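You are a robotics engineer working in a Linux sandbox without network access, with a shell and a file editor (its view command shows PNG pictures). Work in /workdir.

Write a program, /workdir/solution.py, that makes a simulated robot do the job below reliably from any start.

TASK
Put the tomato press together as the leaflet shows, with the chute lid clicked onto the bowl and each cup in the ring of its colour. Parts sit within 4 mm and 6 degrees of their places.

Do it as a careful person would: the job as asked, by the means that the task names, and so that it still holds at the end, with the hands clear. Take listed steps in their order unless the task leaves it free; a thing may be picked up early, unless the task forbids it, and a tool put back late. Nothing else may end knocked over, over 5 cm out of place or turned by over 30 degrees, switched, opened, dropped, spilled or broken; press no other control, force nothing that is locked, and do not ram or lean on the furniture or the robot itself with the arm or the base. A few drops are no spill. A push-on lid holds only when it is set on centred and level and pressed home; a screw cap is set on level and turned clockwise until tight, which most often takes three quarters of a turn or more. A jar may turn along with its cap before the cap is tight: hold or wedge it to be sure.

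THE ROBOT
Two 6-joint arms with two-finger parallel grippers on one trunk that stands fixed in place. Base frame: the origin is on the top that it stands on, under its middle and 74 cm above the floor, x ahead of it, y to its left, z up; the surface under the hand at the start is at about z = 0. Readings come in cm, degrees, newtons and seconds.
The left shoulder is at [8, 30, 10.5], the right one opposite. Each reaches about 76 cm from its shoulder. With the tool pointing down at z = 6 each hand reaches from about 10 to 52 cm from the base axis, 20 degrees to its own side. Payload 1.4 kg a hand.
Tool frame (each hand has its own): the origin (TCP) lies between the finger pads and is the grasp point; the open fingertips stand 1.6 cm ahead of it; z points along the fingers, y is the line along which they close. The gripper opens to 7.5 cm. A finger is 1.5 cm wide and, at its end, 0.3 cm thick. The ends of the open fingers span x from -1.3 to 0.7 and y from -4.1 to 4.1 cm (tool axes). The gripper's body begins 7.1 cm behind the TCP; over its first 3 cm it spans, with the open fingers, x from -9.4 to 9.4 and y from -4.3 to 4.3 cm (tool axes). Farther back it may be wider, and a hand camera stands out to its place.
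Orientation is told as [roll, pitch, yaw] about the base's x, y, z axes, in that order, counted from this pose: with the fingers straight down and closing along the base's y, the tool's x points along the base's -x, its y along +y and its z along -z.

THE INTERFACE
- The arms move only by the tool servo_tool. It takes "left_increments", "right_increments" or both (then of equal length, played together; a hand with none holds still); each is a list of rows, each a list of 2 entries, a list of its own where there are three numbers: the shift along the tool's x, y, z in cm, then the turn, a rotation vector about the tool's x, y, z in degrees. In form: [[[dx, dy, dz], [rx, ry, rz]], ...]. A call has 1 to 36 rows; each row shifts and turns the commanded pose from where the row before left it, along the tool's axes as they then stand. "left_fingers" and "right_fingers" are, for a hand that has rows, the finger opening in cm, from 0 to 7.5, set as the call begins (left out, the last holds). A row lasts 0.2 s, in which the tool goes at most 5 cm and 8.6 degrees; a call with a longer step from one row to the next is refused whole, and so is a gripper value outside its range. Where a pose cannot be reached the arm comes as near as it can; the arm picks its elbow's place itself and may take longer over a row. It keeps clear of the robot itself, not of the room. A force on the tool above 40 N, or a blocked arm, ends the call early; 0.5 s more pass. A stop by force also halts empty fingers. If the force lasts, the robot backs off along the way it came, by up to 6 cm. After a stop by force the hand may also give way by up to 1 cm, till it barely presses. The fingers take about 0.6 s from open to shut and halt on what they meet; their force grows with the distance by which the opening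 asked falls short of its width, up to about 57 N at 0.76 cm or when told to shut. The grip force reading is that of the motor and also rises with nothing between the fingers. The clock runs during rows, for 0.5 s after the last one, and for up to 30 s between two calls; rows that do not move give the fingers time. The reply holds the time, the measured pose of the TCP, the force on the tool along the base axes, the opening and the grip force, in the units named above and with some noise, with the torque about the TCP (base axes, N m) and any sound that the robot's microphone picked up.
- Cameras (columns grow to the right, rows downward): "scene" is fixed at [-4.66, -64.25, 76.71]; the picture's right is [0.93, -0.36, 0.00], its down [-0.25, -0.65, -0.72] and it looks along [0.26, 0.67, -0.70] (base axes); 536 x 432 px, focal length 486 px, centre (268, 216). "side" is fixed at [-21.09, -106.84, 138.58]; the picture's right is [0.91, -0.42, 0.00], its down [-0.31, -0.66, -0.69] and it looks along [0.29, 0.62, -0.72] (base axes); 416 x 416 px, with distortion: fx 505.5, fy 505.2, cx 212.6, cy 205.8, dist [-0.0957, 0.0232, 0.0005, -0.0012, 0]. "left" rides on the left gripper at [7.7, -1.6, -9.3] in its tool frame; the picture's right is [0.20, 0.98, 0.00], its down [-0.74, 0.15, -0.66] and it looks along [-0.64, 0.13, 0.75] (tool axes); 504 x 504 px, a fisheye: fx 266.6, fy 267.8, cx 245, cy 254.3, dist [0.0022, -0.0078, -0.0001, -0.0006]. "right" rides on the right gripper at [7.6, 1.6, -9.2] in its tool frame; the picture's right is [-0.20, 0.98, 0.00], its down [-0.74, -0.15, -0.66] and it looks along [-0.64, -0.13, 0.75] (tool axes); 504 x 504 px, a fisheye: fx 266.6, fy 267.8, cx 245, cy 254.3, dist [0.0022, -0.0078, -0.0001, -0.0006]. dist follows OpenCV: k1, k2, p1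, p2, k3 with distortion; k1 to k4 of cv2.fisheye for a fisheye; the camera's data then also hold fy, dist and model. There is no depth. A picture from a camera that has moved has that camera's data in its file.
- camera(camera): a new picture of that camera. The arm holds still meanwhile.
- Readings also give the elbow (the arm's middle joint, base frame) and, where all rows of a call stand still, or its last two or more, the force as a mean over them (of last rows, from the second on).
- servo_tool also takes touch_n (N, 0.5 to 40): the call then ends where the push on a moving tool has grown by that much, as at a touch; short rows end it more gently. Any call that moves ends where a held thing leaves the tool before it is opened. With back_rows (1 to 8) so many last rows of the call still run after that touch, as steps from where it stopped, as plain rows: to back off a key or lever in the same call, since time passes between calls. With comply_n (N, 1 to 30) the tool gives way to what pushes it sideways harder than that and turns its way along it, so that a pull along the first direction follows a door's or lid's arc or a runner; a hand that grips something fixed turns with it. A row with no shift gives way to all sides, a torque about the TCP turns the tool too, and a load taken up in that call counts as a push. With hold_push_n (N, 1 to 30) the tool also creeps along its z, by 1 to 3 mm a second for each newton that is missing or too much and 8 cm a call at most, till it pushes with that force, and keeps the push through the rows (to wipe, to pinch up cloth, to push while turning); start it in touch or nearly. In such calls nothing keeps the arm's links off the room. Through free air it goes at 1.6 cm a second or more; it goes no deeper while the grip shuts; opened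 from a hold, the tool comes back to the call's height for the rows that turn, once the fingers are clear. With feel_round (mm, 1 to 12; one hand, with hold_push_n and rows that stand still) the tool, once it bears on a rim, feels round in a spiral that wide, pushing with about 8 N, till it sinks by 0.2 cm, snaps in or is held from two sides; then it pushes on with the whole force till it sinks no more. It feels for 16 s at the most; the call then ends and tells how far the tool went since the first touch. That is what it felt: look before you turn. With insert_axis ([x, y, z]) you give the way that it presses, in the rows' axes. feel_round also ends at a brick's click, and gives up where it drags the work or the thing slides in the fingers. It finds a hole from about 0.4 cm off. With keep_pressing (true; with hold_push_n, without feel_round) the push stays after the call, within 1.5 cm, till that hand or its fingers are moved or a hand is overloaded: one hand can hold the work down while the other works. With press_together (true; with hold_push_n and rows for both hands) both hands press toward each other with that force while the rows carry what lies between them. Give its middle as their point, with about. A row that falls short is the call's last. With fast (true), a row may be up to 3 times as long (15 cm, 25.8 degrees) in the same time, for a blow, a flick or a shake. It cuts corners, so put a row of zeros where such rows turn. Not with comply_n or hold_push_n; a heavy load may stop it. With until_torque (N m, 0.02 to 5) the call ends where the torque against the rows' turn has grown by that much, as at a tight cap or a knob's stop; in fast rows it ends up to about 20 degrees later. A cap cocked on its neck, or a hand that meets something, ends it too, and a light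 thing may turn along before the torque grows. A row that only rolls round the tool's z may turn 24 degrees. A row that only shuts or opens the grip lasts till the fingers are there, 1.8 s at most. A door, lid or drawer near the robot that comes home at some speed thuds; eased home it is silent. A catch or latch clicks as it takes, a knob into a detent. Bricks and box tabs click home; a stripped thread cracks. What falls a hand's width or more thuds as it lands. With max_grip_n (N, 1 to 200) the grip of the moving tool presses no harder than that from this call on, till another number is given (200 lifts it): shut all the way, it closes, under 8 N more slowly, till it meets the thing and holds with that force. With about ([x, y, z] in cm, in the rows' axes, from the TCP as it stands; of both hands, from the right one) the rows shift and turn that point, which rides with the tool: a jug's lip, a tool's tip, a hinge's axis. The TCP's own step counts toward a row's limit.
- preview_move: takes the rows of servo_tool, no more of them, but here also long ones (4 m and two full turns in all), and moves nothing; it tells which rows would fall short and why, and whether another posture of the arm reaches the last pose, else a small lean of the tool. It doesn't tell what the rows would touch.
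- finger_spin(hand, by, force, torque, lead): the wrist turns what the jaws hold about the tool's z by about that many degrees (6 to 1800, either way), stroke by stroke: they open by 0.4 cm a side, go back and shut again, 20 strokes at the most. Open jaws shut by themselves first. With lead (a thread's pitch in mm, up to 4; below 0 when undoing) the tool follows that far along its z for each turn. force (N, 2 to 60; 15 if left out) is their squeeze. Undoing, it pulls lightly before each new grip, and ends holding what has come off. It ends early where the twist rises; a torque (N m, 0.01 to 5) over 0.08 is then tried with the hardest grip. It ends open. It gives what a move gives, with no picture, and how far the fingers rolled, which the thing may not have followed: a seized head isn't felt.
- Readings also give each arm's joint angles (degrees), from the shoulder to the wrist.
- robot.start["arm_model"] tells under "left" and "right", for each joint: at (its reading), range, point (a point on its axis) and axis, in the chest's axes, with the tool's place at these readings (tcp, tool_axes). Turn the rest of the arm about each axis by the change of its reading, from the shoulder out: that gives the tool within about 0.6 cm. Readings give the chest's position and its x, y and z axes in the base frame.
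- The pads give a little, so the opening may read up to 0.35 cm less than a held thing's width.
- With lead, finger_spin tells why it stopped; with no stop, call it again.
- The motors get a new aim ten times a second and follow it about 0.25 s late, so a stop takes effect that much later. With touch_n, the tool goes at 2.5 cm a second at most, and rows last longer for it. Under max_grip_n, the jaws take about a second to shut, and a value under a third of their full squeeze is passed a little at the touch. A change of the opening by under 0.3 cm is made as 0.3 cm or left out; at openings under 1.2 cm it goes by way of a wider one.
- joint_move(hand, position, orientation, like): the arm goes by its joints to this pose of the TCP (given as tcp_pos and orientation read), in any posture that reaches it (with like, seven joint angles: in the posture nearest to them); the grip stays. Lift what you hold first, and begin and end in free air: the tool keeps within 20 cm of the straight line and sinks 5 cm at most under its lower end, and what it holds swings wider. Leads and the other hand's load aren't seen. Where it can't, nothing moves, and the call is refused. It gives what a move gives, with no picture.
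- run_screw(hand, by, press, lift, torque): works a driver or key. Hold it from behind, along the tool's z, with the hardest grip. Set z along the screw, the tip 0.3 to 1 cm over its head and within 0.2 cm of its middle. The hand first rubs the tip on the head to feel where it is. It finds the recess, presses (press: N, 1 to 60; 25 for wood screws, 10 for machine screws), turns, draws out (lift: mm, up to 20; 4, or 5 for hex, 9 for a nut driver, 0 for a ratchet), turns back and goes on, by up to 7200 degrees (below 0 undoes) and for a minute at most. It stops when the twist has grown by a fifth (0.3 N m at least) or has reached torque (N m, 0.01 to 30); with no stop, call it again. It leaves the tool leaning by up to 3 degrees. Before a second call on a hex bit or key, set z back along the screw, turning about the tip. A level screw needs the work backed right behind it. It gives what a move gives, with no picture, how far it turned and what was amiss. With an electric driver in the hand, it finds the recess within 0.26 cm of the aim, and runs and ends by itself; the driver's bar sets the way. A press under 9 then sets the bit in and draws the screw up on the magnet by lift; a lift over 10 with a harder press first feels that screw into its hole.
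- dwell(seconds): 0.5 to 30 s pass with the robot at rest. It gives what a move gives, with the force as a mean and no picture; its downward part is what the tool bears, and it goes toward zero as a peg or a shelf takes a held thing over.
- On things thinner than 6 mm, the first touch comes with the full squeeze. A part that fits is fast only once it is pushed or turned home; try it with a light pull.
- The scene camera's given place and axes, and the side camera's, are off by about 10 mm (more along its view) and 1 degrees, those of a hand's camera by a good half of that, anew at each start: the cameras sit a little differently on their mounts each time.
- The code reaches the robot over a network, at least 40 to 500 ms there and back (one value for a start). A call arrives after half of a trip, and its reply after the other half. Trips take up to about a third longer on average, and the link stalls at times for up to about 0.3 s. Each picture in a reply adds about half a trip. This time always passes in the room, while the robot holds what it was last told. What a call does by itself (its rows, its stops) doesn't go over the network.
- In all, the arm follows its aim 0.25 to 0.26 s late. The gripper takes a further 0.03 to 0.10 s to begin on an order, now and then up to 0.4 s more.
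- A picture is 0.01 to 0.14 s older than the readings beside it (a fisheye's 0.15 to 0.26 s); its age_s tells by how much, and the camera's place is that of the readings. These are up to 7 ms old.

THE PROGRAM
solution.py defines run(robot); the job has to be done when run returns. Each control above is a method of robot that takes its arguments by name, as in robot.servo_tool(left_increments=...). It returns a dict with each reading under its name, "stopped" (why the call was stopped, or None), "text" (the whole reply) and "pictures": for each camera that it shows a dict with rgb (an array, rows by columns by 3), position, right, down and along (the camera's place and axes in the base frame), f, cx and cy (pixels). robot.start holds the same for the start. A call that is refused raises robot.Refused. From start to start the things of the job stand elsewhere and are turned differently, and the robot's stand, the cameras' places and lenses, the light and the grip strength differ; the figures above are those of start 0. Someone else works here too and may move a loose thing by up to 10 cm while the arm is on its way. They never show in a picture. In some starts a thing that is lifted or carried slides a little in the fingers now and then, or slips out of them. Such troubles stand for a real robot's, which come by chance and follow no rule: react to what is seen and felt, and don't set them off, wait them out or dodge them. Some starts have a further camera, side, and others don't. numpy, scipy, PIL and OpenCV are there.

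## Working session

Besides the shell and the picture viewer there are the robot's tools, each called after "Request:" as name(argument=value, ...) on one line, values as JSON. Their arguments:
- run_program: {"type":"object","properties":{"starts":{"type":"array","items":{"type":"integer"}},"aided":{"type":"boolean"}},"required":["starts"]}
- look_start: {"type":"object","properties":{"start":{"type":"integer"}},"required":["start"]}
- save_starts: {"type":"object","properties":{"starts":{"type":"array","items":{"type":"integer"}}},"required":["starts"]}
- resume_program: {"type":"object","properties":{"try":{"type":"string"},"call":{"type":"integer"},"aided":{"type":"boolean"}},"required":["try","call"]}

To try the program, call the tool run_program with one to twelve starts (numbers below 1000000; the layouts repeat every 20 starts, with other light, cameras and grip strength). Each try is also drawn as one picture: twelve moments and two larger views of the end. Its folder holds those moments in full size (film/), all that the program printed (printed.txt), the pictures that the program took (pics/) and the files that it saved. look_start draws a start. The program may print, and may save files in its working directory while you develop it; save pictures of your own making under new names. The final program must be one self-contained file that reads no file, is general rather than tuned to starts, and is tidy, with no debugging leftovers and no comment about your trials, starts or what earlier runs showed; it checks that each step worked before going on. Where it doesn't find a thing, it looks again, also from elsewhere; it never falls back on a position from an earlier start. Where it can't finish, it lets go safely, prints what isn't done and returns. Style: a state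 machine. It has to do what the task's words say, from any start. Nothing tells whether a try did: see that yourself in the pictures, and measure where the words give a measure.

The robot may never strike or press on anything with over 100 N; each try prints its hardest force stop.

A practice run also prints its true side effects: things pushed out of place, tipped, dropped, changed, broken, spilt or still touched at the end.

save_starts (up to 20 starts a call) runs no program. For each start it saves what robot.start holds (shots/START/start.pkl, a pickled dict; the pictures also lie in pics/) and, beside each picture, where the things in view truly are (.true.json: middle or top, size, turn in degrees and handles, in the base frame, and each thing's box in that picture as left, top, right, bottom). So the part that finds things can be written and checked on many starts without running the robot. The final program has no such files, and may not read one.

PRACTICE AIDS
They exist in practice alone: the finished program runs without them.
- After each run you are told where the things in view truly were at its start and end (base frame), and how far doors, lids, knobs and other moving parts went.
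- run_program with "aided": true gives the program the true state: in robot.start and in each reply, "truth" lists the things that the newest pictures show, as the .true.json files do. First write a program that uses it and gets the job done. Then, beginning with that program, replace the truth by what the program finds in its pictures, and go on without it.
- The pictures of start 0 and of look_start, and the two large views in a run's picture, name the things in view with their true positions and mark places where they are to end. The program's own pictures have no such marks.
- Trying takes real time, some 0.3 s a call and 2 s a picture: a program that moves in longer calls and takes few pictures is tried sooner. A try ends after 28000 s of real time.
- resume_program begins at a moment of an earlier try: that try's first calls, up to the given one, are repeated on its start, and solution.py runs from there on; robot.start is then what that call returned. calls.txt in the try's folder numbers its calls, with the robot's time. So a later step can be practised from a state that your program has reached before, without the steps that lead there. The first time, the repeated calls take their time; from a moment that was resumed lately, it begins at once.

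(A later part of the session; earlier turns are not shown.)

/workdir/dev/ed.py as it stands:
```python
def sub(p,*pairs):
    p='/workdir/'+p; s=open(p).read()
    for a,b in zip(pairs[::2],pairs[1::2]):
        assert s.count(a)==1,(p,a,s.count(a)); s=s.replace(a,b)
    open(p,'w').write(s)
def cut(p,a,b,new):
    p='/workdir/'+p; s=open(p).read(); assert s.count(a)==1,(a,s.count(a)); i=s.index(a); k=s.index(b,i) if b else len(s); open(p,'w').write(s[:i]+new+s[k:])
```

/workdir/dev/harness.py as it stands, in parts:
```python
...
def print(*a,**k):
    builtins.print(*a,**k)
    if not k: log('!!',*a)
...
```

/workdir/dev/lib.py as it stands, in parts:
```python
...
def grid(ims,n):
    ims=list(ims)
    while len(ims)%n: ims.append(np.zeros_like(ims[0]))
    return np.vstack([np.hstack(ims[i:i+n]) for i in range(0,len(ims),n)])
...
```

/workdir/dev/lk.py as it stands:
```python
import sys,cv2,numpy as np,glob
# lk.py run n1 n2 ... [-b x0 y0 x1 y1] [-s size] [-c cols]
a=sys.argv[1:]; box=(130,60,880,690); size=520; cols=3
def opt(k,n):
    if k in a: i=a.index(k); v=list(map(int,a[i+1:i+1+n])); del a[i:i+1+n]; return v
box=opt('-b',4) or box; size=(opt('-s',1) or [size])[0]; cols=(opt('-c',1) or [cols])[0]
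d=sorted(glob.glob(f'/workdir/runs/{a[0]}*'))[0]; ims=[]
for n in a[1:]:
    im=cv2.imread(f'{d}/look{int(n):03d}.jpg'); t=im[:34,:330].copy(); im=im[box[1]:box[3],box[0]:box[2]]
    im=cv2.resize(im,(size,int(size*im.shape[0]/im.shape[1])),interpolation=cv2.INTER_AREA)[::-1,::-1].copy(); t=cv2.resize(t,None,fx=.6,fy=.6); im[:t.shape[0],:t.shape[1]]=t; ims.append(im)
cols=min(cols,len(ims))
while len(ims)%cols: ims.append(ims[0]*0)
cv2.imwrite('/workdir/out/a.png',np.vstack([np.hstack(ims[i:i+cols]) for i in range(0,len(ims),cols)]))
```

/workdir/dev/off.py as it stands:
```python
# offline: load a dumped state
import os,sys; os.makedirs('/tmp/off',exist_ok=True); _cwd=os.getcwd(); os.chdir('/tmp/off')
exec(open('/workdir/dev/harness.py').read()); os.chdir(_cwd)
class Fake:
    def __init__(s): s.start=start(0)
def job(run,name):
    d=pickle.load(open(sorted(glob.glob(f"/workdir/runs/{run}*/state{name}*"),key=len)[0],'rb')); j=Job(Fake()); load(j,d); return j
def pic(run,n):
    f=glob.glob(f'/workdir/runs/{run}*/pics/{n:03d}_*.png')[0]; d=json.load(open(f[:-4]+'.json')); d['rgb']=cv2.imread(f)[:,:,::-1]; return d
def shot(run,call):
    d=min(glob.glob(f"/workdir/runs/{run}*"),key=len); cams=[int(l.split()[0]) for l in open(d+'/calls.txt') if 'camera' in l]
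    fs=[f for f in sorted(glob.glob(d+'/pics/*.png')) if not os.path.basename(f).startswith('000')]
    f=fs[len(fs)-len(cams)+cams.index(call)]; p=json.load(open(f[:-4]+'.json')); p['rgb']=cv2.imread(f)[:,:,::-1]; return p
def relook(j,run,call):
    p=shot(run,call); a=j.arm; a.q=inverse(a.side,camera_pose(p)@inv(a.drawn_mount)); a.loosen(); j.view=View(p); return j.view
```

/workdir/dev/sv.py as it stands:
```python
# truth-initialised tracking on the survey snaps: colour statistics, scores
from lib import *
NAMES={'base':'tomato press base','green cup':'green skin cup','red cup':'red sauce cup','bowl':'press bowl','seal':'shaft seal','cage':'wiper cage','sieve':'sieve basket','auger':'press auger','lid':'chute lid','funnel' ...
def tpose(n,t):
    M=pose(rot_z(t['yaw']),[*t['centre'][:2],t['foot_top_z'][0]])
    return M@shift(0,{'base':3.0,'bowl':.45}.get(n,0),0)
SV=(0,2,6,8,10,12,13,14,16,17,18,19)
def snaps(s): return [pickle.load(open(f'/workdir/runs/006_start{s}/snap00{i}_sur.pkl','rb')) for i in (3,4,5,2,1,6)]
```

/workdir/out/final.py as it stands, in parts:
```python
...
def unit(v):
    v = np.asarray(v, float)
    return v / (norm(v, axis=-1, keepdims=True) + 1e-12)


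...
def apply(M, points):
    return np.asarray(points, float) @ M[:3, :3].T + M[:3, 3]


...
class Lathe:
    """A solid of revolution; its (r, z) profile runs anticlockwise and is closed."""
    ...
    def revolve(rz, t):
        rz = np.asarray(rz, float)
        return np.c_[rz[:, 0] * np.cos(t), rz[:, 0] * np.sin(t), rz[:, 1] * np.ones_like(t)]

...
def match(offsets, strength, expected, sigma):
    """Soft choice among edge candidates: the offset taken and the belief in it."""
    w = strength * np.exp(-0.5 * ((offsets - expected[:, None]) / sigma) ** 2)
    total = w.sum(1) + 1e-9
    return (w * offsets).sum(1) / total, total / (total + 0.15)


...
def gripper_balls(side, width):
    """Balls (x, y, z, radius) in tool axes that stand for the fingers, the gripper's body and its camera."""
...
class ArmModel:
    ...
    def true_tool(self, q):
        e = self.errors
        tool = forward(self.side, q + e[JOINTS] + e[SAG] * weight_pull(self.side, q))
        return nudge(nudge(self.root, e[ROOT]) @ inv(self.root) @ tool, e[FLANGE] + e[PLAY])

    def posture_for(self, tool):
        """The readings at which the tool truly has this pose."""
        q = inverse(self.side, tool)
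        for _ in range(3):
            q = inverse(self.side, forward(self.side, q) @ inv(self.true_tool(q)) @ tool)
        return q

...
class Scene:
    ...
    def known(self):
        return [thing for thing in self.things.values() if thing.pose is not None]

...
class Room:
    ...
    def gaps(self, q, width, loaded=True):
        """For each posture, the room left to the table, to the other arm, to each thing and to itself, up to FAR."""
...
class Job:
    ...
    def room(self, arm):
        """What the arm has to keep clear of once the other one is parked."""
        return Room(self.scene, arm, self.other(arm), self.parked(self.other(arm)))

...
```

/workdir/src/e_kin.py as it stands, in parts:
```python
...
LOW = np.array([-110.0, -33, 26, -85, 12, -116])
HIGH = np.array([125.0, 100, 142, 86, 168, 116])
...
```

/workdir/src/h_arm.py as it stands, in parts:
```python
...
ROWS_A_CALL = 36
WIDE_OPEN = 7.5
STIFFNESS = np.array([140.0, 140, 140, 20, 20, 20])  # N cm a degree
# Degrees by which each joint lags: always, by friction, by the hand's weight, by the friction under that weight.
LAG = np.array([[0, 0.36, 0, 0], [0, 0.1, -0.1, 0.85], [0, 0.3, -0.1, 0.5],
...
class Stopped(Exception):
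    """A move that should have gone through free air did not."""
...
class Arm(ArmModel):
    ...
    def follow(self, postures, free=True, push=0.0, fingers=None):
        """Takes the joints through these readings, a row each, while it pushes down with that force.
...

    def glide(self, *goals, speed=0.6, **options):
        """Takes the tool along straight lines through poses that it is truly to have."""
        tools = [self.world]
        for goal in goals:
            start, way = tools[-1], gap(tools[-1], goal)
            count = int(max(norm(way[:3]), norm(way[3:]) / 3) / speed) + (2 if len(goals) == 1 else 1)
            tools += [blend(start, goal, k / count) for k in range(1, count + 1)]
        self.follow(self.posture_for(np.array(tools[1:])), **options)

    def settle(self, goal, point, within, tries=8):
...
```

```bash
cd /workdir/dev && export OMP_NUM_THREADS=1 OPENBLAS_NUM_THREADS=1 && cat > t26.py <<'E'
from off import *
j=job('022_start36','126_grasp'); a=j.arm; R=j.room(a)
names=['table','arm','mast']+[k.name for k in j.scene.known()]+['self']
for o in j.scene.known(): print('   ',o.name,apply(o.world,o.middle).round(1))
L=[json.loads(l) for l in open('/workdir/runs/022_start36/lags.jsonl')]
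for l in L:
    if 123<=l['c']<=142:
        q=np.array(l['q']); G=R.gaps(q[None],5.5)[0]; print(l['c'],q.round(1),'short',np.round(l['short'],1),a.true_tool(q)[:3,3].round(1),l['F'],l['T'],{n:round(float(x),2) for n,x in zip(names,G) if x<2})
print(LOW,HIGH)
E
python t26.py; cd ..; python dev/lk.py 022_start36 33 34 35 36 -s 500 -c 4; cat src/e_kin.py
```

```text
    green cup [ 33.9 -21.6   4. ]
    red cup [ 34.8 -33.1   4. ]
    base [ 40.7 -26.9   7.7]
    bowl [ 43.3 -26.7  13. ]
    funnel [ 48.3 -67.    1.9]
    lid [ 50.2 -49.3   4.6]
    sieve [29.5 10.6  4.1]
    cage [46.6 -5.3  3.5]
    pusher [30.2 -9.6  4.3]
    auger [ 36.4 -70.5   3.8]
    seal [ 40.6 -14.7   1.7]
    green tray [39.3  2.6  0.6]
123 [  4.9 -26.8 100.2  84.7  89.8   0. ] short [ 0.1 -0.2 -0.2  0.3  0.2 -0. ] [ 25.  -29.3  23.4] [1.8, -0.6, 4.2] [0.04, -0.03, -0.01] {}
125 [ 25.7  24.4  85.1  75.5 106.2 110.1] short [ 0.   1.   0.9 -0.6 -2.3  0.5] [ 41.8 -14.4   7.6] [-3.9, -3.1, 3.8] [-0.18, 0.1, 0.14] {'bowl': 0.58}
127 [ 27.6  23.8  88.1  72.5 113.3 111.7] short [ 0.2  2.   1.2  0.8 -6.1  1.6] [ 42.3 -15.3   6.9] [5.2, 2.1, 15.5] [-0.87, 0.42, 0.23] {'bowl': 0.65}
129 [ 28.   23.5  89.   71.8 114.3 112.3] short [-0.2  2.6  1.4  0.4 -7.2  1.1] [ 42.2 -15.3   6.8] [4.7, 1.3, 19.3] [-1.24, 0.43, 0.25] {'bowl': 0.73}
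130 [ 27.9  23.6  89.3  72.  115.6 112.5] short [-0.1  2.5  1.   0.2 -8.5  0.9] [ 42.2 -15.8   6.7] [3.9, 1.8, 19.9] [-1.34, 0.4, 0.39] {'bowl': 0.5}
131 [ 27.9  23.7  89.4  72.  115.9 112.6] short [-0.1  2.4  1.   0.2 -8.7  0.7] [ 42.2 -15.9   6.6] [2.7, 1.1, 21.4] [-1.45, 0.44, 0.32] {'bowl': 0.44}
132 [ 27.9  23.8  89.6  72.  116.4 112.9] short [-0.1  2.4  0.7  0.3 -9.3  0.5] [ 42.2 -16.1   6.5] [2.8, 1.6, 22.0] [-1.53, 0.4, 0.3] {'bowl': 0.36}
133 [ 28.1  23.7  90.4  71.1 117.6 113. ] short [ -0.3   3.1   2.   -1.7 -10.5   0.4] [ 42.3 -16.2   6.2] [4.2, 4.7, 28.4] [-1.9, 0.42, 0.23] {'bowl': 0.29}
134 [ 27.4  25.5  85.7  78.  110.7 114.2] short [ 0.3 -0.5 -0.4  0.4 -3.6 -0.8] [ 41.  -15.2   6.8] [-1.0, -1.4, 7.8] [-0.69, 0.09, 0.31] {'bowl': 0.69}
135 [ 27.7  25.4  85.6  78.2 110.1 114.3] short [ 0.1 -0.4 -0.4  0.3 -2.9 -0.9] [ 40.9 -14.9   6.9] [4.2, -0.1, 6.3] [-0.56, -0.03, 0.17] {'bowl': 0.89}
138 [25.2 17.6 95.5 56.5 93.8 19.6] short [ 0.1  0.4 -0.6  0.1  0.1 -0.1] [ 39.8 -15.1   7.4] [-1.0, 0.2, 1.9] [-0.08, 0.02, -0.08] {'bowl': 1.57}
139 [25.5 19.  98.9 51.3 94.  19.6] short [-0.2 -0.   0.   0.3 -0.1 -0.1] [ 40.1 -14.8   5.1] [0.9, 0.0, 2.4] [0.03, 0.09, 0.01] {'bowl': 1.75, 'cage': 1.92, 'seal': 1.37}
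141 [25.4 19.7 99.3 50.1 94.  19.8] short [ 0.1 -0.   0.2 -0.   0.   0. ] [ 40.3 -14.7   4.5] [0.2, -0.5, 3.3] [-0.01, 0.08, 0.03] {'base': 1.63, 'bowl': 1.77, 'cage': 1.67, 'seal': 0.95, 'green tray': 1.65}
142 [ 25.6  20.7 101.4  47.   94.   19.9] short [-0.1 -0.2  0.1  0.2  0.  -0. ] [ 40.3 -14.6   3.1] [0.7, -0.1, 2.6] [-0.05, 0.08, 0.0] {'table': 1.25, 'base': 0.16, 'bowl': 1.88, 'cage': 1.13, 'seal': 0.43, 'green tray': 0.49}
[-110.  -33.   26.  -85.   12. -116.] [125. 100. 142.  86. 168. 116.]
# ---------------------------------------------------------------- arm kinematics, for arrays of postures

SIDES = {"left": 1, "right": -1}
LOW = np.array([-110.0, -33, 26, -85, 12, -116])
HIGH = np.array([125.0, 100, 142, 86, 168, 116])
JOINT_AXES = (2, 1, 1, 1, 0, 2)
JOINT_ZEROS = np.array([0, 0, 90, 90, 90, 0])
UPPER_ARM, FOREARM, WRIST = 26.4, (24.5, 0, 6), 7.4
WRIST_TO_TOOL = pose(TOOL_DOWN, (-4.4, 0, -16.63))
HAND_MIDDLE = (-4.4, 0, -11)


def spin(axis, degrees):
    """Poses that turn about the x, y or z axis by these angles."""
    a = np.radians(degrees)
    M = np.broadcast_to(np.eye(4), np.shape(a) + (4, 4)).copy()
    i, j = (axis + 1) % 3, (axis + 2) % 3
    M[..., i, i] = M[..., j, j] = np.cos(a)
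    M[..., j, i], M[..., i, j] = np.sin(a), -np.sin(a)
    return M


def joint_signs(side):
    return np.array([-side, 1, 1, 1, side, side])


def link_frames(side, q):
    """The frame after each of the six joints, and last that of the tool."""
    links = ((6, 30 * side, 10.5), (2, 0, 0), (0, 0, UPPER_ARM), FOREARM, (0, 0, -WRIST), (0, 0, 0))
    angles, M, frames = (np.asarray(q, float) - JOINT_ZEROS) * joint_signs(side), np.eye(4), []
    for k, link in enumerate(links):
        M = M @ shift(*link) @ spin(JOINT_AXES[k], angles[..., k])
        frames.append(M)
    return frames + [M @ WRIST_TO_TOOL]


def forward(side, q):
    return link_frames(side, q)[-1]


def inverse(side, M):
    """Joint angles for these tool poses; the elbow is stretched out where they lie too far."""
    M = M @ inv(WRIST_TO_TOOL)
    x, y, z = np.moveaxis(M[..., :3, 3] - [6, 30 * side, 10.5], -1, 0)
    swing = np.arctan2(y, x)
    R = spin(2, -np.degrees(swing)) @ M
    pitch, roll = np.arctan2(R[..., 0, 2], R[..., 2, 2]), np.arctan2(R[..., 1, 0], R[..., 1, 1])
    lean = np.arcsin(np.clip(-R[..., 1, 2], -1, 1))
    r, z = np.hypot(x, y) - 2 + WRIST * np.sin(pitch), z + WRIST * np.cos(pitch)
    length, crook = math.hypot(FOREARM[0], FOREARM[2]), math.atan2(FOREARM[2], FOREARM[0])
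    bend = np.arccos(np.clip((r * r + z * z - UPPER_ARM ** 2 - length ** 2) / (2 * UPPER_ARM * length), -1, 1))
    shoulder = np.arctan2(r, z) - np.arctan2(length * np.sin(bend), UPPER_ARM + length * np.cos(bend))
    elbow = bend + crook - np.pi / 2
    angles = np.stack([swing, shoulder, elbow, pitch - shoulder - elbow, lean, roll], -1)
    return np.degrees(angles) * joint_signs(side) + JOINT_ZEROS


def leeway(q):
    """Degrees to the nearest joint limit."""
    return np.minimum(q - LOW, HIGH - q).min(-1)


def jacobian(side, q):
    """The tool's nudge for a degree of each joint."""
    *frames, tool = link_frames(side, q)
    return np.array([carried(F, tool)[:, 3 + k] for F, k in zip(frames, JOINT_AXES)]).T * joint_signs(side)


def weight_pull(side, q, point=HAND_MIDDLE):
    """The lever by which a weight at this point of the tool turns each joint."""
    *frames, tool = link_frames(side, q)
    weight_at = (tool @ np.r_[point, 1])[..., :3]
    return np.stack([(np.cross(weight_at - F[..., :3, 3], -UP) * F[..., :3, k]).sum(-1)
                     for F, k in zip(frames, JOINT_AXES)], -1) * joint_signs(side)


def gripper_balls(side, width):
    """Balls (x, y, z, radius) in tool axes that stand for the fingers, the gripper's body and its camera."""
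    levels = np.array([[(x, width / 2 + y, z) for x in np.linspace(*xs, 3) for y in ys] for xs, ys, z in FINGER])
    finger = np.concatenate([np.linspace(levels[0], levels[1], 4)[:-1], np.linspace(levels[1], levels[2], 4),
                             [levels[2] + [0, 0.2, -1.5]]]).reshape(-1, 3)
    fingers = np.c_[np.r_[finger, finger * [1, -1, 1]], np.zeros(2 * len(finger))]
    body = [(x, y, -8.2, 1.7) for x in (-7.7, -4.4, -1.2) for y in (-3, 0, 3)]
    motor = [(-4.4, 0, z, 3.5) for z in (-11.5, -15)]
    camera = [(7.7, -1.6 * side, -9.6, 2.3), (5, -side, -11, 1.6), (2, -side / 2, -12, 1.6)]
    return np.r_[fingers, body, motor, camera]


LINK_BALLS = {1: [(0, 0, z, 4.2) for z in (0, 7, 14, 21, 26.4)],
              2: [(x, 0, 6, 4.2) for x in (5, 11.5, 18, 24.5)],
              4: [(0, 0, 0, 4.4), (0, 0, 4, 4.4)]}


def placed(M, balls):
    """The balls for each of the poses M."""
    balls = np.asarray(balls, float)
    centres = balls[:, :3] @ M[..., :3, :3].swapaxes(-1, -2) + M[..., None, :3, 3]
    return np.concatenate([centres, np.broadcast_to(balls[:, 3:], centres.shape[:-1] + (1,))], -1)
```

View /workdir/out/a.png

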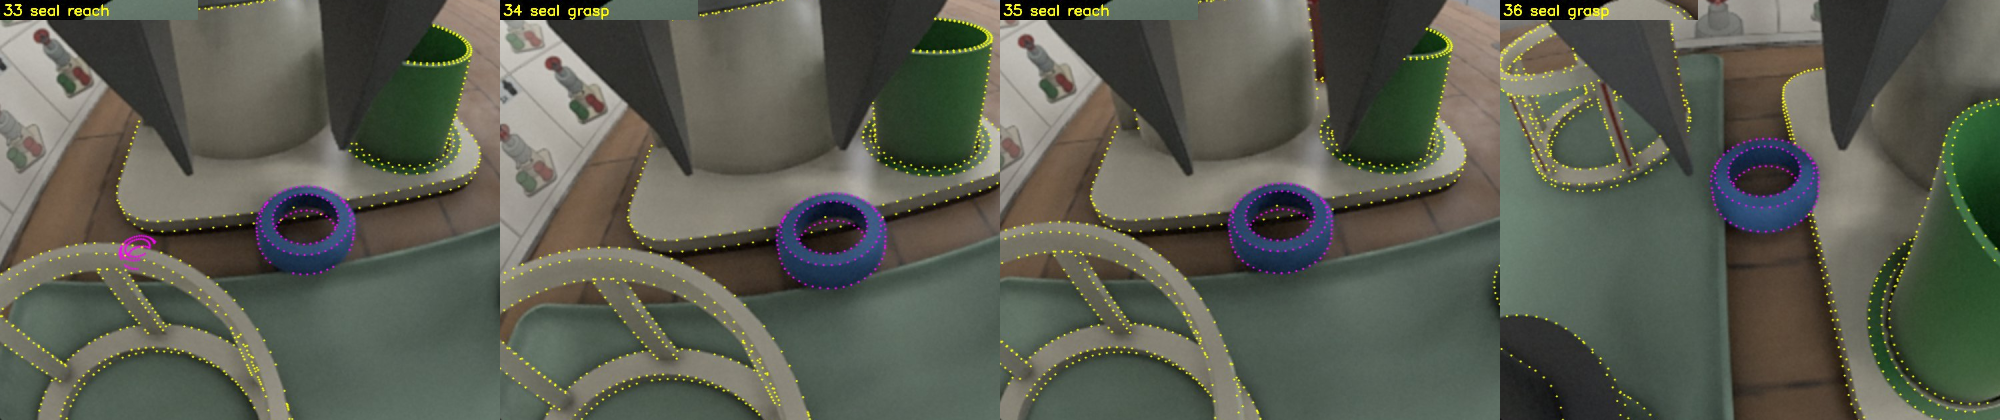

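```bash
cd /workdir/dev && export OMP_NUM_THREADS=1 OPENBLAS_NUM_THREADS=1 && cat >> t26.py <<'E'
b=j.scene.things['bowl']; rim=apply(b.world,Lathe.revolve([[5.5,6.2]],np.linspace(0,2*np.pi,72)))
import matplotlib; matplotlib.use('Agg'); import matplotlib.pyplot as plt
fig,ax=plt.subplots(1,3,figsize=(18,6))
B=gripper_balls(a.side,5.5)
for k,(u,v) in enumerate(((0,2),(1,2),(0,1))):
    for x in B: ax[k].add_patch(plt.Circle((x[u],x[v]),max(x[3],.08),alpha=.2))
    ax[k].set_aspect('equal'); ax[k].set_xlabel('xyz'[u]); ax[k].set_ylabel('xyz'[v]); ax[k].grid()
for l in L:
    if l['c'] in(125,127,129,132,133,134):
        T=a.true_tool(np.array(l['q'])); P=apply(inv(T),rim)
        for k,(u,v) in enumerate(((0,2),(1,2),(0,1))): ax[k].plot(P[:,u],P[:,v],label=str(l['c']))
        F=np.array(l['F'])-[0,0,2]; M=np.array(l['T'])*100; r0=np.cross(F,M)/(F@F); line=apply(inv(T),T[:3,3]+r0+np.linspace(-5,15,2)[:,None]*unit(F))
        if l['c']>125 and l['c']<134:
            for k,(u,v) in enumerate(((0,2),(1,2),(0,1))): ax[k].plot(line[:,u],line[:,v],':')
ax[0].legend(); plt.tight_layout(); plt.savefig('/workdir/out/a.png',dpi=80)
E
python t26.py >/dev/null; python -c "import matplotlib" ; ls ../runs/022_start36/film | head -20
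```

```text
00_0s.png
01_50s.png
02_92s.png
03_127s.png
04_159s.png
05_222s.png
06_269s.png
07_349s.png
08_418s.png
09_524s.png
10_614s.png
11_739s.pngTraceback (most recent call last):
  File "/workdir/dev/t26.py", line 11, in <module>
    import matplotlib; matplotlib.use('Agg'); import matplotlib.pyplot as plt
    ^^^^^^^^^^^^^^^^^
ModuleNotFoundError: No module named 'matplotlib'
Traceback (most recent call last):
  File "<string>", line 1, in <module>
    import matplotlib
ModuleNotFoundError: No module named 'matplotlib'
```

```bash
cd /workdir/dev && export OMP_NUM_THREADS=1 OPENBLAS_NUM_THREADS=1 && head -10 t26.py > t.tmp && mv t.tmp t26.py && cat >> t26.py <<'E'
b=j.scene.things['bowl']; rim=apply(b.world,Lathe.revolve([[5.5,6.2]],np.linspace(0,2*np.pi,72)))
B=gripper_balls(a.side,5.5); ims=[]
for u,v in ((0,2),(1,2),(0,1)):
    im=np.full((640,640,3),255,np.uint8); px=lambda p:(np.c_[np.atleast_2d(p)[:,u]*20+380*(u==0)+320*(u==1),np.atleast_2d(p)[:,v]*20+(520 if v==2 else 320)]).astype(np.int32)
    for g in range(-30,31,2):
        p=np.zeros(3); p[u]=g; p[v]=g; x,y=px(p)[0]; c=(0,0,0) if g==0 else (225,225,225); cv2.line(im,(x,0),(x,640),c); cv2.line(im,(0,y),(640,y),c)
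    for x in B: cv2.circle(im,tuple(px(x[:3])[0].tolist()),max(int(x[3]*20),1),(200,120,0))
    for l in L:
        if l['c'] in(125,127,129,132,133,134):
            T=a.true_tool(np.array(l['q'])); P=apply(inv(T),rim); cv2.polylines(im,[px(P)],True,(0,0,255))
            F=np.array(l['F'])-[0,0,2]; M=np.array(l['T'])*100; r0=np.cross(F,M)/(F@F); line=apply(inv(T),T[:3,3]+r0+np.linspace(-5,15,2)[:,None]*unit(F))
            if 125<l['c']<134: cv2.polylines(im,[px(line)],False,(0,160,0))
    ims.append(im)
cv2.imwrite('/workdir/out/a.png',np.hstack(ims))
E
python t26.py >/dev/null; python -c "
import cv2,numpy as np
a=cv2.imread('/workdir/out/a.png'); f=cv2.imread('/workdir/runs/022_start36/film/07_349s.png'); print(f.shape)
cv2.imwrite('/workdir/out/b.png',cv2.resize(f,None,fx=2,fy=2,interpolation=cv2.INTER_CUBIC))"
```

```text
(400, 640, 3)
```

View /workdir/out/a.png

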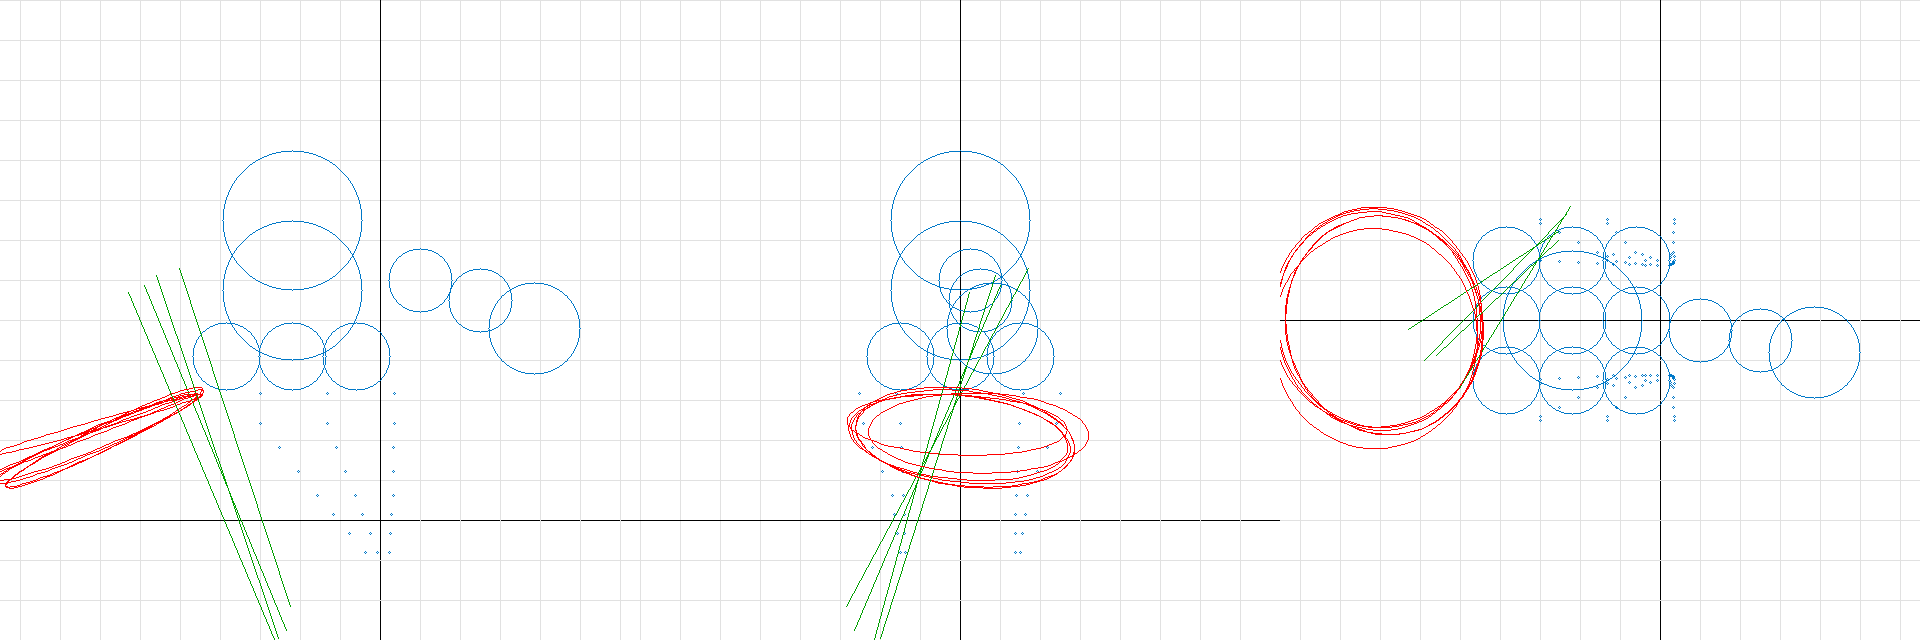

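View /workdir/out/b.png

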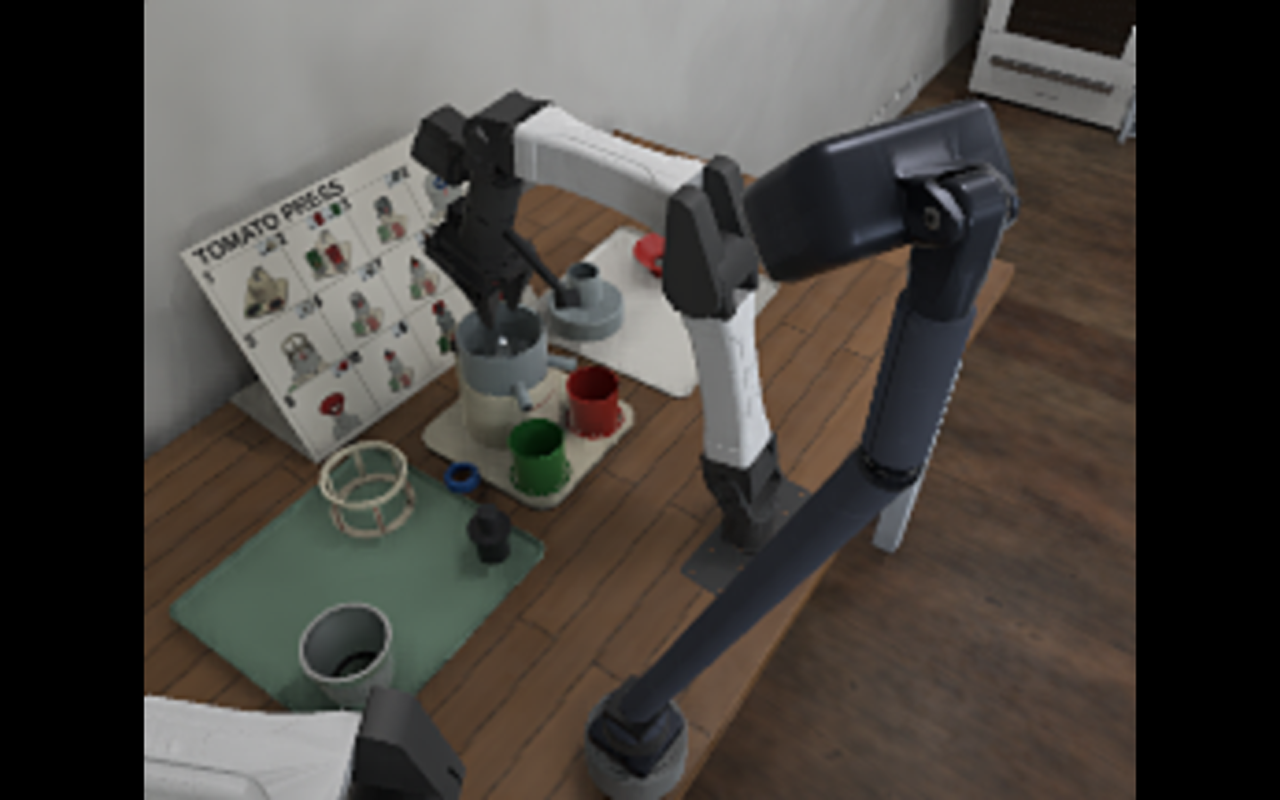

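```bash
cd /workdir/dev && cat > t27.py <<'E'
import glob,re,numpy as np,sys
rows=[]
for f in sorted(sum([glob.glob(f'/workdir/runs/{r}*/log.txt') for r in sys.argv[1:]],[])):
    st=''
    for l in open(f):
        m=re.match(r'(\w+) #\d+ ?(.*) \d+s',l)
        if m: st=m[1]+' '+m[2]
        m=re.match(r'\s+move#(\d+) (\w) n(\d+) err (\S+) (\S+) (\S+) dq (\S+) F \[(.*)\] w \S+( push \S+)?',l)
        if m: rows.append((f.split('/')[-2],int(m[1]),st,int(m[3]),np.linalg.norm([float(m[k]) for k in(4,5,6)]),float(m[7]),eval(m[8]),m[9]))
free=[r for r in rows if not r[7]]
print(len(free),np.percentile([r[5] for r in free],[50,90,99,99.9]),np.percentile([r[4] for r in free],[50,90,99,99.9]))
for r in rows:
    if (not r[7] and (r[5]>2 or np.linalg.norm(r[6])>14)) or (r[7] and r[7].strip()=='push 0' and (r[5]>2.5 or np.linalg.norm(r[6])>17)): print(r[0],r[1],r[2],'n',r[3],'err %.2f dq %.1f'%r[4:6],r[6],r[7] or '')
E
python t27.py 019 020 021 022
```

```text
2918 [0.4    0.8    1.4    7.3079] [0.15937377 0.35301548 0.73296111 3.29010962]
019_start21 177 reach auger n 38 err 0.33 dq 2.1 (-2.6, 7.5, -3.7) 
021_start0 216 recover lid n 5 err 0.43 dq 3.1 (-3.9, 6.7, -6.6) 
022_start34 59 reach bowl n 20 err 0.23 dq 2.1 (-6.2, -10.2, -3.7) 
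022_start36 86 reach bowl n 43 err 0.53 dq 2.9 (-4.0, -4.0, -0.5) 
022_start36 125 reach seal n 29 err 1.27 dq 2.3 (-3.9, -3.1, 3.8) 
022_start36 127 grasp seal n 4 err 2.85 dq 6.1 (5.2, 2.1, 15.5) 
022_start36 129 grasp seal n 7 err 3.28 dq 7.2 (4.7, 1.3, 19.3) 
022_start36 130 grasp seal n 7 err 3.42 dq 8.5 (3.9, 1.8, 19.9) 
022_start36 131 grasp seal n 7 err 3.43 dq 8.7 (2.7, 1.1, 21.4) 
022_start36 132 grasp seal n 7 err 3.45 dq 9.3 (2.8, 1.6, 22.0) 
022_start36 133 grasp seal n 9 err 4.37 dq 10.5 (4.2, 4.7, 28.4)  push 0
022_start36 134 grasp seal n 8 err 1.36 dq 3.6 (-1.0, -1.4, 7.8)  push 0
022_start36 135 reach seal n 3 err 1.02 dq 2.9 (4.2, -0.1, 6.3) 
```

```bash
cd /workdir/dev && export OMP_NUM_THREADS=1 OPENBLAS_NUM_THREADS=1 && cat > e41.py <<'E'
from ed import *
sub('src/h_arm.py',
'''    def glide(self, *goals, speed=0.6, **options):''','''    def glide(self, *goals, speed=0.6, free=True, push=0.0):''',
'''        self.follow(self.posture_for(np.array(tools[1:])), **options)
''','''        postures = self.posture_for(np.array(tools[1:]))
        self.follow(postures, free, push)
        if free and np.abs(self.q - postures[-1]).max() > HELD_BACK:
            raise Stopped("something is in its way")
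''',
'''WIDE_OPEN = 7.5
''','''WIDE_OPEN = 7.5
HELD_BACK = 4  # degrees that no joint falls short by in free air
''')
sub('src/e_kin.py',
'''    motor = [(-4.4''','''    body += [(-9.1, y, z, 0.4) for y in (-4, -2, 0, 2, 4) for z in (-6.9, -9.7)]
    motor = [(-4.4''')
E
python e41.py; grep -n "FINGER =" -A4 ../src/*.py; cat t13.py | head -50
```

```text
../src/d_parts.py:84:FINGER = (((0.48, -0.74), (0, 0.25), 1.6), ((0.65, -3.12), (0.07, 0.64), -1.25), ((0.7, -6.0), (0.23, 2.09), -4.85))
# offline planning on true layouts
from sv import *
class Fake:
    def __init__(s,n): s.start=start(n)
def setup(s):
    j=Job(Fake(s)); j.todo=leaflet_steps(1); j.lookouts=None; tr=truth(s); S=j.scene
    for n,t in S.things.items():
        if NAMES[n] in tr: S.put(t,None,tpose(n,tr[NAMES[n]]),STANDING)
    for a in j.arms.values(): a.q=j.parked(a)
    return j
if __name__=='__main__':
  for s in map(int,sys.argv[1:]):
    j=setup(s); S=j.scene; line=[]; T0=time.time()
    while j.todo:
        st=j.step; t=j.part; seat=seat_of(S,st)
        if t.pose is None: line.append(st.part+' unseen'); S.put(t,None,seat,STANDING); j.todo.pop(0); continue
        p=j.cheapest(st)
        if p is None:
            t0=time.time(); r=j.relay(); line.append(f'{st.part} RELAY {r.__name__} {time.time()-t0:.0f}s')
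            if r.__name__!='reach': S.put(t,None,seat,STANDING); j.todo.pop(0); continue
            st=j.step; seat=seat_of(S,st); p=j.plan
        a=p.arm; q0=a.q; hv=hover_height(S,st)
        def route(q,w):
            R=j.room(a); r=R.route(q,w,2)
            return str(len(r)) if r else 'm' if R.route(q,w,1) else 'X'
        r1=route(a.posture_for(p.before(t,STAND_OFF)),p.hold.width+p.hold.gape)
        W=t.world; a.q=a.posture_for(W@p.grip); S.put(t,a,W,STANDING); a.q=a.posture_for(raised(W,2)@p.grip)
        seat=seat@pose(rot_z(p.turn)); hq=a.posture_for(raised(seat,hv)@p.grip)
        r2=route(hq,p.hold.width); a.q=hq
        S.put(t,None,seat,STANDING); r3=route(q0,p.hold.width+.8); a.q=q0; j.todo.pop(0)
        line.append(f"{st.part[:5]} {a.name[0]}{tilt_of(p.grip@pose(TOOL_DOWN)):.0f} d{p.drop} c{p.cost:.1f} r{r1}{r2}{r3}")
    print(s,'|'.join(line),round(time.time()-T0),flush=True)
```

```bash
cd /workdir/dev && export OMP_NUM_THREADS=1 OPENBLAS_NUM_THREADS=1 && (timeout 570 python t13.py 0 1 2 3 4 5 6 7 8 9 > /tmp/p1.txt & timeout 570 python t13.py 10 11 12 13 14 15 16 17 18 19 > /tmp/p2.txt; wait); cat /tmp/p1.txt /tmp/p2.txt
```

```text
0 red c r10 d0.0 c3.0 r121|green l10 d0.0 c3.1 r231|bowl l30 d0.0 c3.2 r121|seal l14 d0.3 c16.2 r222|cage l30 d1.1 c8.0 r121|sieve l30 d1.1 c8.4 r121|auger r40 d0.0 c6.8 r121|lid l40 d0.0 c2.5 r221|funne l51 d0.0 c4.3 r221|pushe r60 d0.5 c9.9 rm31 28
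1 red c r10 d0.0 c2.9 r131|green l20 d0.0 c3.0 r131|bowl l30 d0.0 c3.3 r121|seal l14 d0.3 c14.2 r222|cage l30 d1.1 c8.1 r121|sieve l30 d1.1 c8.4 r121|auger RELAY reach 13s|auger r0 d0.0 c4.4 r111|auger l30 d0.0 c4.0 r221|lid l40 d0.0 c2.5 r221|funne r51 d0.0 c4.6 r122|pushe l40 d0.3 c9.7 r131 43
2 red c r10 d0.0 c2.9 r131|green r10 d0.0 c3.1 r131|bowl l30 d0.0 c3.3 r121|seal l18 d0.3 c12.6 r121|cage l30 d1.1 c8.0 r121|sieve l30 d0.9 c8.8 r121|auger r30 d0.0 c4.4 r121|lid r40 d0.0 c2.6 r121|funne r51 d0.0 c4.6 r122|pushe r50 d0.3 c8.0 r221 28
3 red c r20 d0.0 c3.0 r131|green l10 d0.0 c2.9 r221|bowl l30 d0.0 c3.5 r121|seal RELAY reach 17s|seal l0 d0.0 c12.1 r132|seal l14 d0.3 c10.5 r222|cage l30 d1.1 c8.1 r121|sieve l30 d1.1 c8.0 r121|auger l30 d0.0 c4.9 r221|lid l40 d0.0 c2.4 r221|funne l51 d0.0 c4.4 r221|pushe l40 d0.3 c7.7 r131 51
4 red c r10 d0.0 c3.0 r121|green l20 d0.0 c3.1 r131|bowl l30 d0.0 c3.3 r121|seal l14 d0.3 c11.4 r232|cage l30 d1.1 c8.0 r121|sieve l30 d1.1 c8.4 r121|auger r40 d0.0 c5.5 r121|lid l40 d0.0 c2.5 r221|funne r51 d0.0 c4.6 r122|pushe r60 d0.5 c9.4 r221 28
5 red c r20 d0.0 c2.9 r121|green l10 d0.0 c3.1 r131|bowl l30 d0.0 c3.4 r121|seal l18 d0.3 c18.4 r222|cage l30 d1.1 c8.0 r121|sieve l30 d1.1 c8.1 r121|auger l40 d0.0 c6.3 r121|lid l40 d0.0 c2.5 r221|funne l51 d0.0 c4.5 r121|pushe l40 d0.3 c8.0 r131 27
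6 red c r20 d0.0 c3.1 r121|green l10 d0.0 c2.9 r231|bowl l30 d0.0 c3.5 r121|seal l14 d0.3 c10.5 r132|cage l30 d1.1 c7.9 r121|sieve l30 d1.1 c8.0 r121|auger l30 d0.0 c4.2 r221|lid l40 d0.0 c2.5 r231|funne l51 d0.0 c4.4 r221|pushe l40 d0.3 c7.7 r131 30
7 red c r10 d0.0 c3.0 r131|green l10 d0.0 c3.0 r231|bowl l30 d0.0 c3.3 r121|seal l14 d0.3 c12.2 r132|cage l30 d1.1 c8.0 r121|sieve l30 d1.1 c8.3 r121|auger r40 d0.0 c7.4 r121|lid l40 d0.0 c2.5 r221|funne l51 d0.0 c4.4 r221|pushe l40 d0.3 c8.9 r131 29
8 red c r20 d0.0 c2.9 r131|green l10 d0.0 c3.0 r131|bowl l30 d0.0 c3.7 r121|seal l18 d0.3 c16.0 r222|cage l30 d1.1 c8.1 r121|sieve l30 d1.1 c8.1 r121|auger l30 d0.0 c4.1 r221|lid l40 d0.0 c2.5 r221|funne l51 d0.0 c4.4 r221|pushe l40 d0.3 c7.8 r131 32
9 red c r10 d0.0 c2.9 r131|green l20 d0.0 c3.0 r131|bowl l30 d0.0 c3.4 r121|seal l14 d0.3 c13.1 r222|cage l30 d1.1 c8.0 r121|sieve l30 d1.1 c8.3 r121|auger r40 d0.0 c6.7 r121|lid l40 d0.0 c2.5 r221|funne l51 d0.0 c4.4 r221|pushe l40 d0.3 c9.5 r131 29
10 red c r10 d0.0 c3.1 r121|green r10 d0.0 c2.6 r131|bowl r30 d0.0 c3.2 r121|seal r14 d0.3 c11.9 r222|cage r30 d1.1 c7.9 r221|sieve r30 d1.1 c7.9 r221|auger r30 d0.0 c3.7 r121|lid r40 d0.0 c2.2 r121|funne r51 d0.0 c4.3 r132|pushe r40 d0.3 c7.1 r221 31
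11 red c r10 d0.0 c3.0 r131|green l10 d0.0 c3.1 r131|bowl l30 d0.0 c3.3 r121|seal l11 d0.3 c12.9 r122|cage l30 d1.1 c8.0 r121|sieve l30 d1.1 c8.3 r121|auger r40 d0.0 c5.7 r121|lid l40 d0.0 c2.5 r221|funne l51 d0.0 c4.5 r221|pushe l40 d0.3 c10.4 r121 28
12 red c r20 d0.0 c3.0 r131|green l10 d0.0 c3.7 r1m1|bowl l30 d0.0 c3.6 r121|seal l14 d0.3 c13.3 r132|cage l30 d1.1 c8.2 r121|sieve l30 d1.1 c8.2 r121|auger l40 d0.0 c5.3 r121|lid l40 d0.0 c3.1 r221|funne r51 d0.0 c4.8 r121|pushe l40 d0.3 c8.2 r131 29
13 red c r10 d0.0 c3.0 r131|green l20 d0.0 c3.1 r131|bowl l30 d0.0 c3.5 r121|seal RELAY reach 11s|seal l15 d0.5 c14.5 r221|seal l14 d0.3 c11.0 r122|cage l30 d1.1 c8.3 r131|sieve l30 d1.1 c8.2 r121|auger r40 d0.0 c6.0 r121|lid l40 d0.0 c2.5 r221|funne l51 d0.0 c4.4 r221|pushe l40 d0.3 c10.7 r121 41
14 red c r10 d0.0 c3.0 r121|green r10 d0.0 c2.8 r131|bowl r30 d0.0 c3.2 r121|seal r14 d0.3 c9.9 r232|cage r30 d1.1 c8.0 r221|sieve r30 d1.1 c8.0 r121|auger r30 d0.0 c4.5 r121|lid r40 d0.0 c2.5 r121|funne r51 d0.0 c4.6 r132|pushe r40 d0.3 c7.0 r231 32
15 red c l20 d0.0 c3.3 r122|green l10 d0.0 c2.9 r231|bowl l30 d0.0 c3.6 r121|seal l14 d0.3 c15.3 r122|cage l30 d1.1 c7.9 r121|sieve l30 d1.1 c8.0 r121|auger l30 d0.0 c3.9 r121|lid l40 d0.0 c2.4 r231|funne l51 d0.0 c4.4 r221|pushe l40 d0.3 c7.6 r131 31
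16 red c r10 d0.0 c3.1 r121|green r10 d0.0 c2.6 r131|bowl RELAY reach 6s|bowl l15 d0.0 c2.9 r111|bowl r30 d0.0 c3.4 r121|seal r14 d0.3 c15.8 r232|cage r30 d1.1 c7.9 r221|sieve r30 d1.1 c7.9 r221|auger r30 d0.0 c3.8 r131|lid r40 d0.0 c2.2 r121|funne r51 d0.0 c4.3 r132|pushe r40 d0.3 c7.5 r231 38
17 red c r20 d0.0 c3.1 r121|green l10 d0.0 c2.8 r231|bowl l30 d0.0 c3.4 r121|seal l14 d0.3 c12.8 r122|cage l30 d1.1 c8.0 r121|sieve l30 d1.1 c8.2 r121|auger l30 d0.0 c4.4 r221|lid l40 d0.0 c2.4 r221|funne l51 d0.0 c4.3 r221|pushe l40 d0.3 c8.0 r131 30
18 red c r20 d0.0 c3.0 r131|green l10 d0.0 c2.9 r231|bowl l30 d0.0 c3.3 r131|seal l14 d0.3 c14.4 r232|cage l30 d1.1 c8.3 r121|sieve l30 d1.1 c8.0 r121|auger l30 d0.0 c4.2 r221|lid l40 d0.0 c2.4 r221|funne l51 d0.0 c4.4 r221|pushe l40 d0.3 c7.7 r131 32
19 red c r10 d0.0 c2.9 r121|green l20 d0.0 c3.1 r131|bowl l30 d0.0 c3.3 r121|seal l14 d0.3 c12.4 r222|cage l30 d1.1 c8.0 r121|sieve l30 d1.1 c8.3 r121|auger RELAY reach 14s|auger r0 d0.0 c5.5 r121|auger l30 d0.0 c4.0 r221|lid l40 d0.0 c2.5 r221|funne l51 d0.0 c4.4 r221|pushe l40 d0.3 c9.0 r131 45
```

```bash
cd /workdir && echo '{"extra":"/workdir/dev/drop.py","chance":0.5}' > dev/cfg.json
```

```text
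(no output)
```

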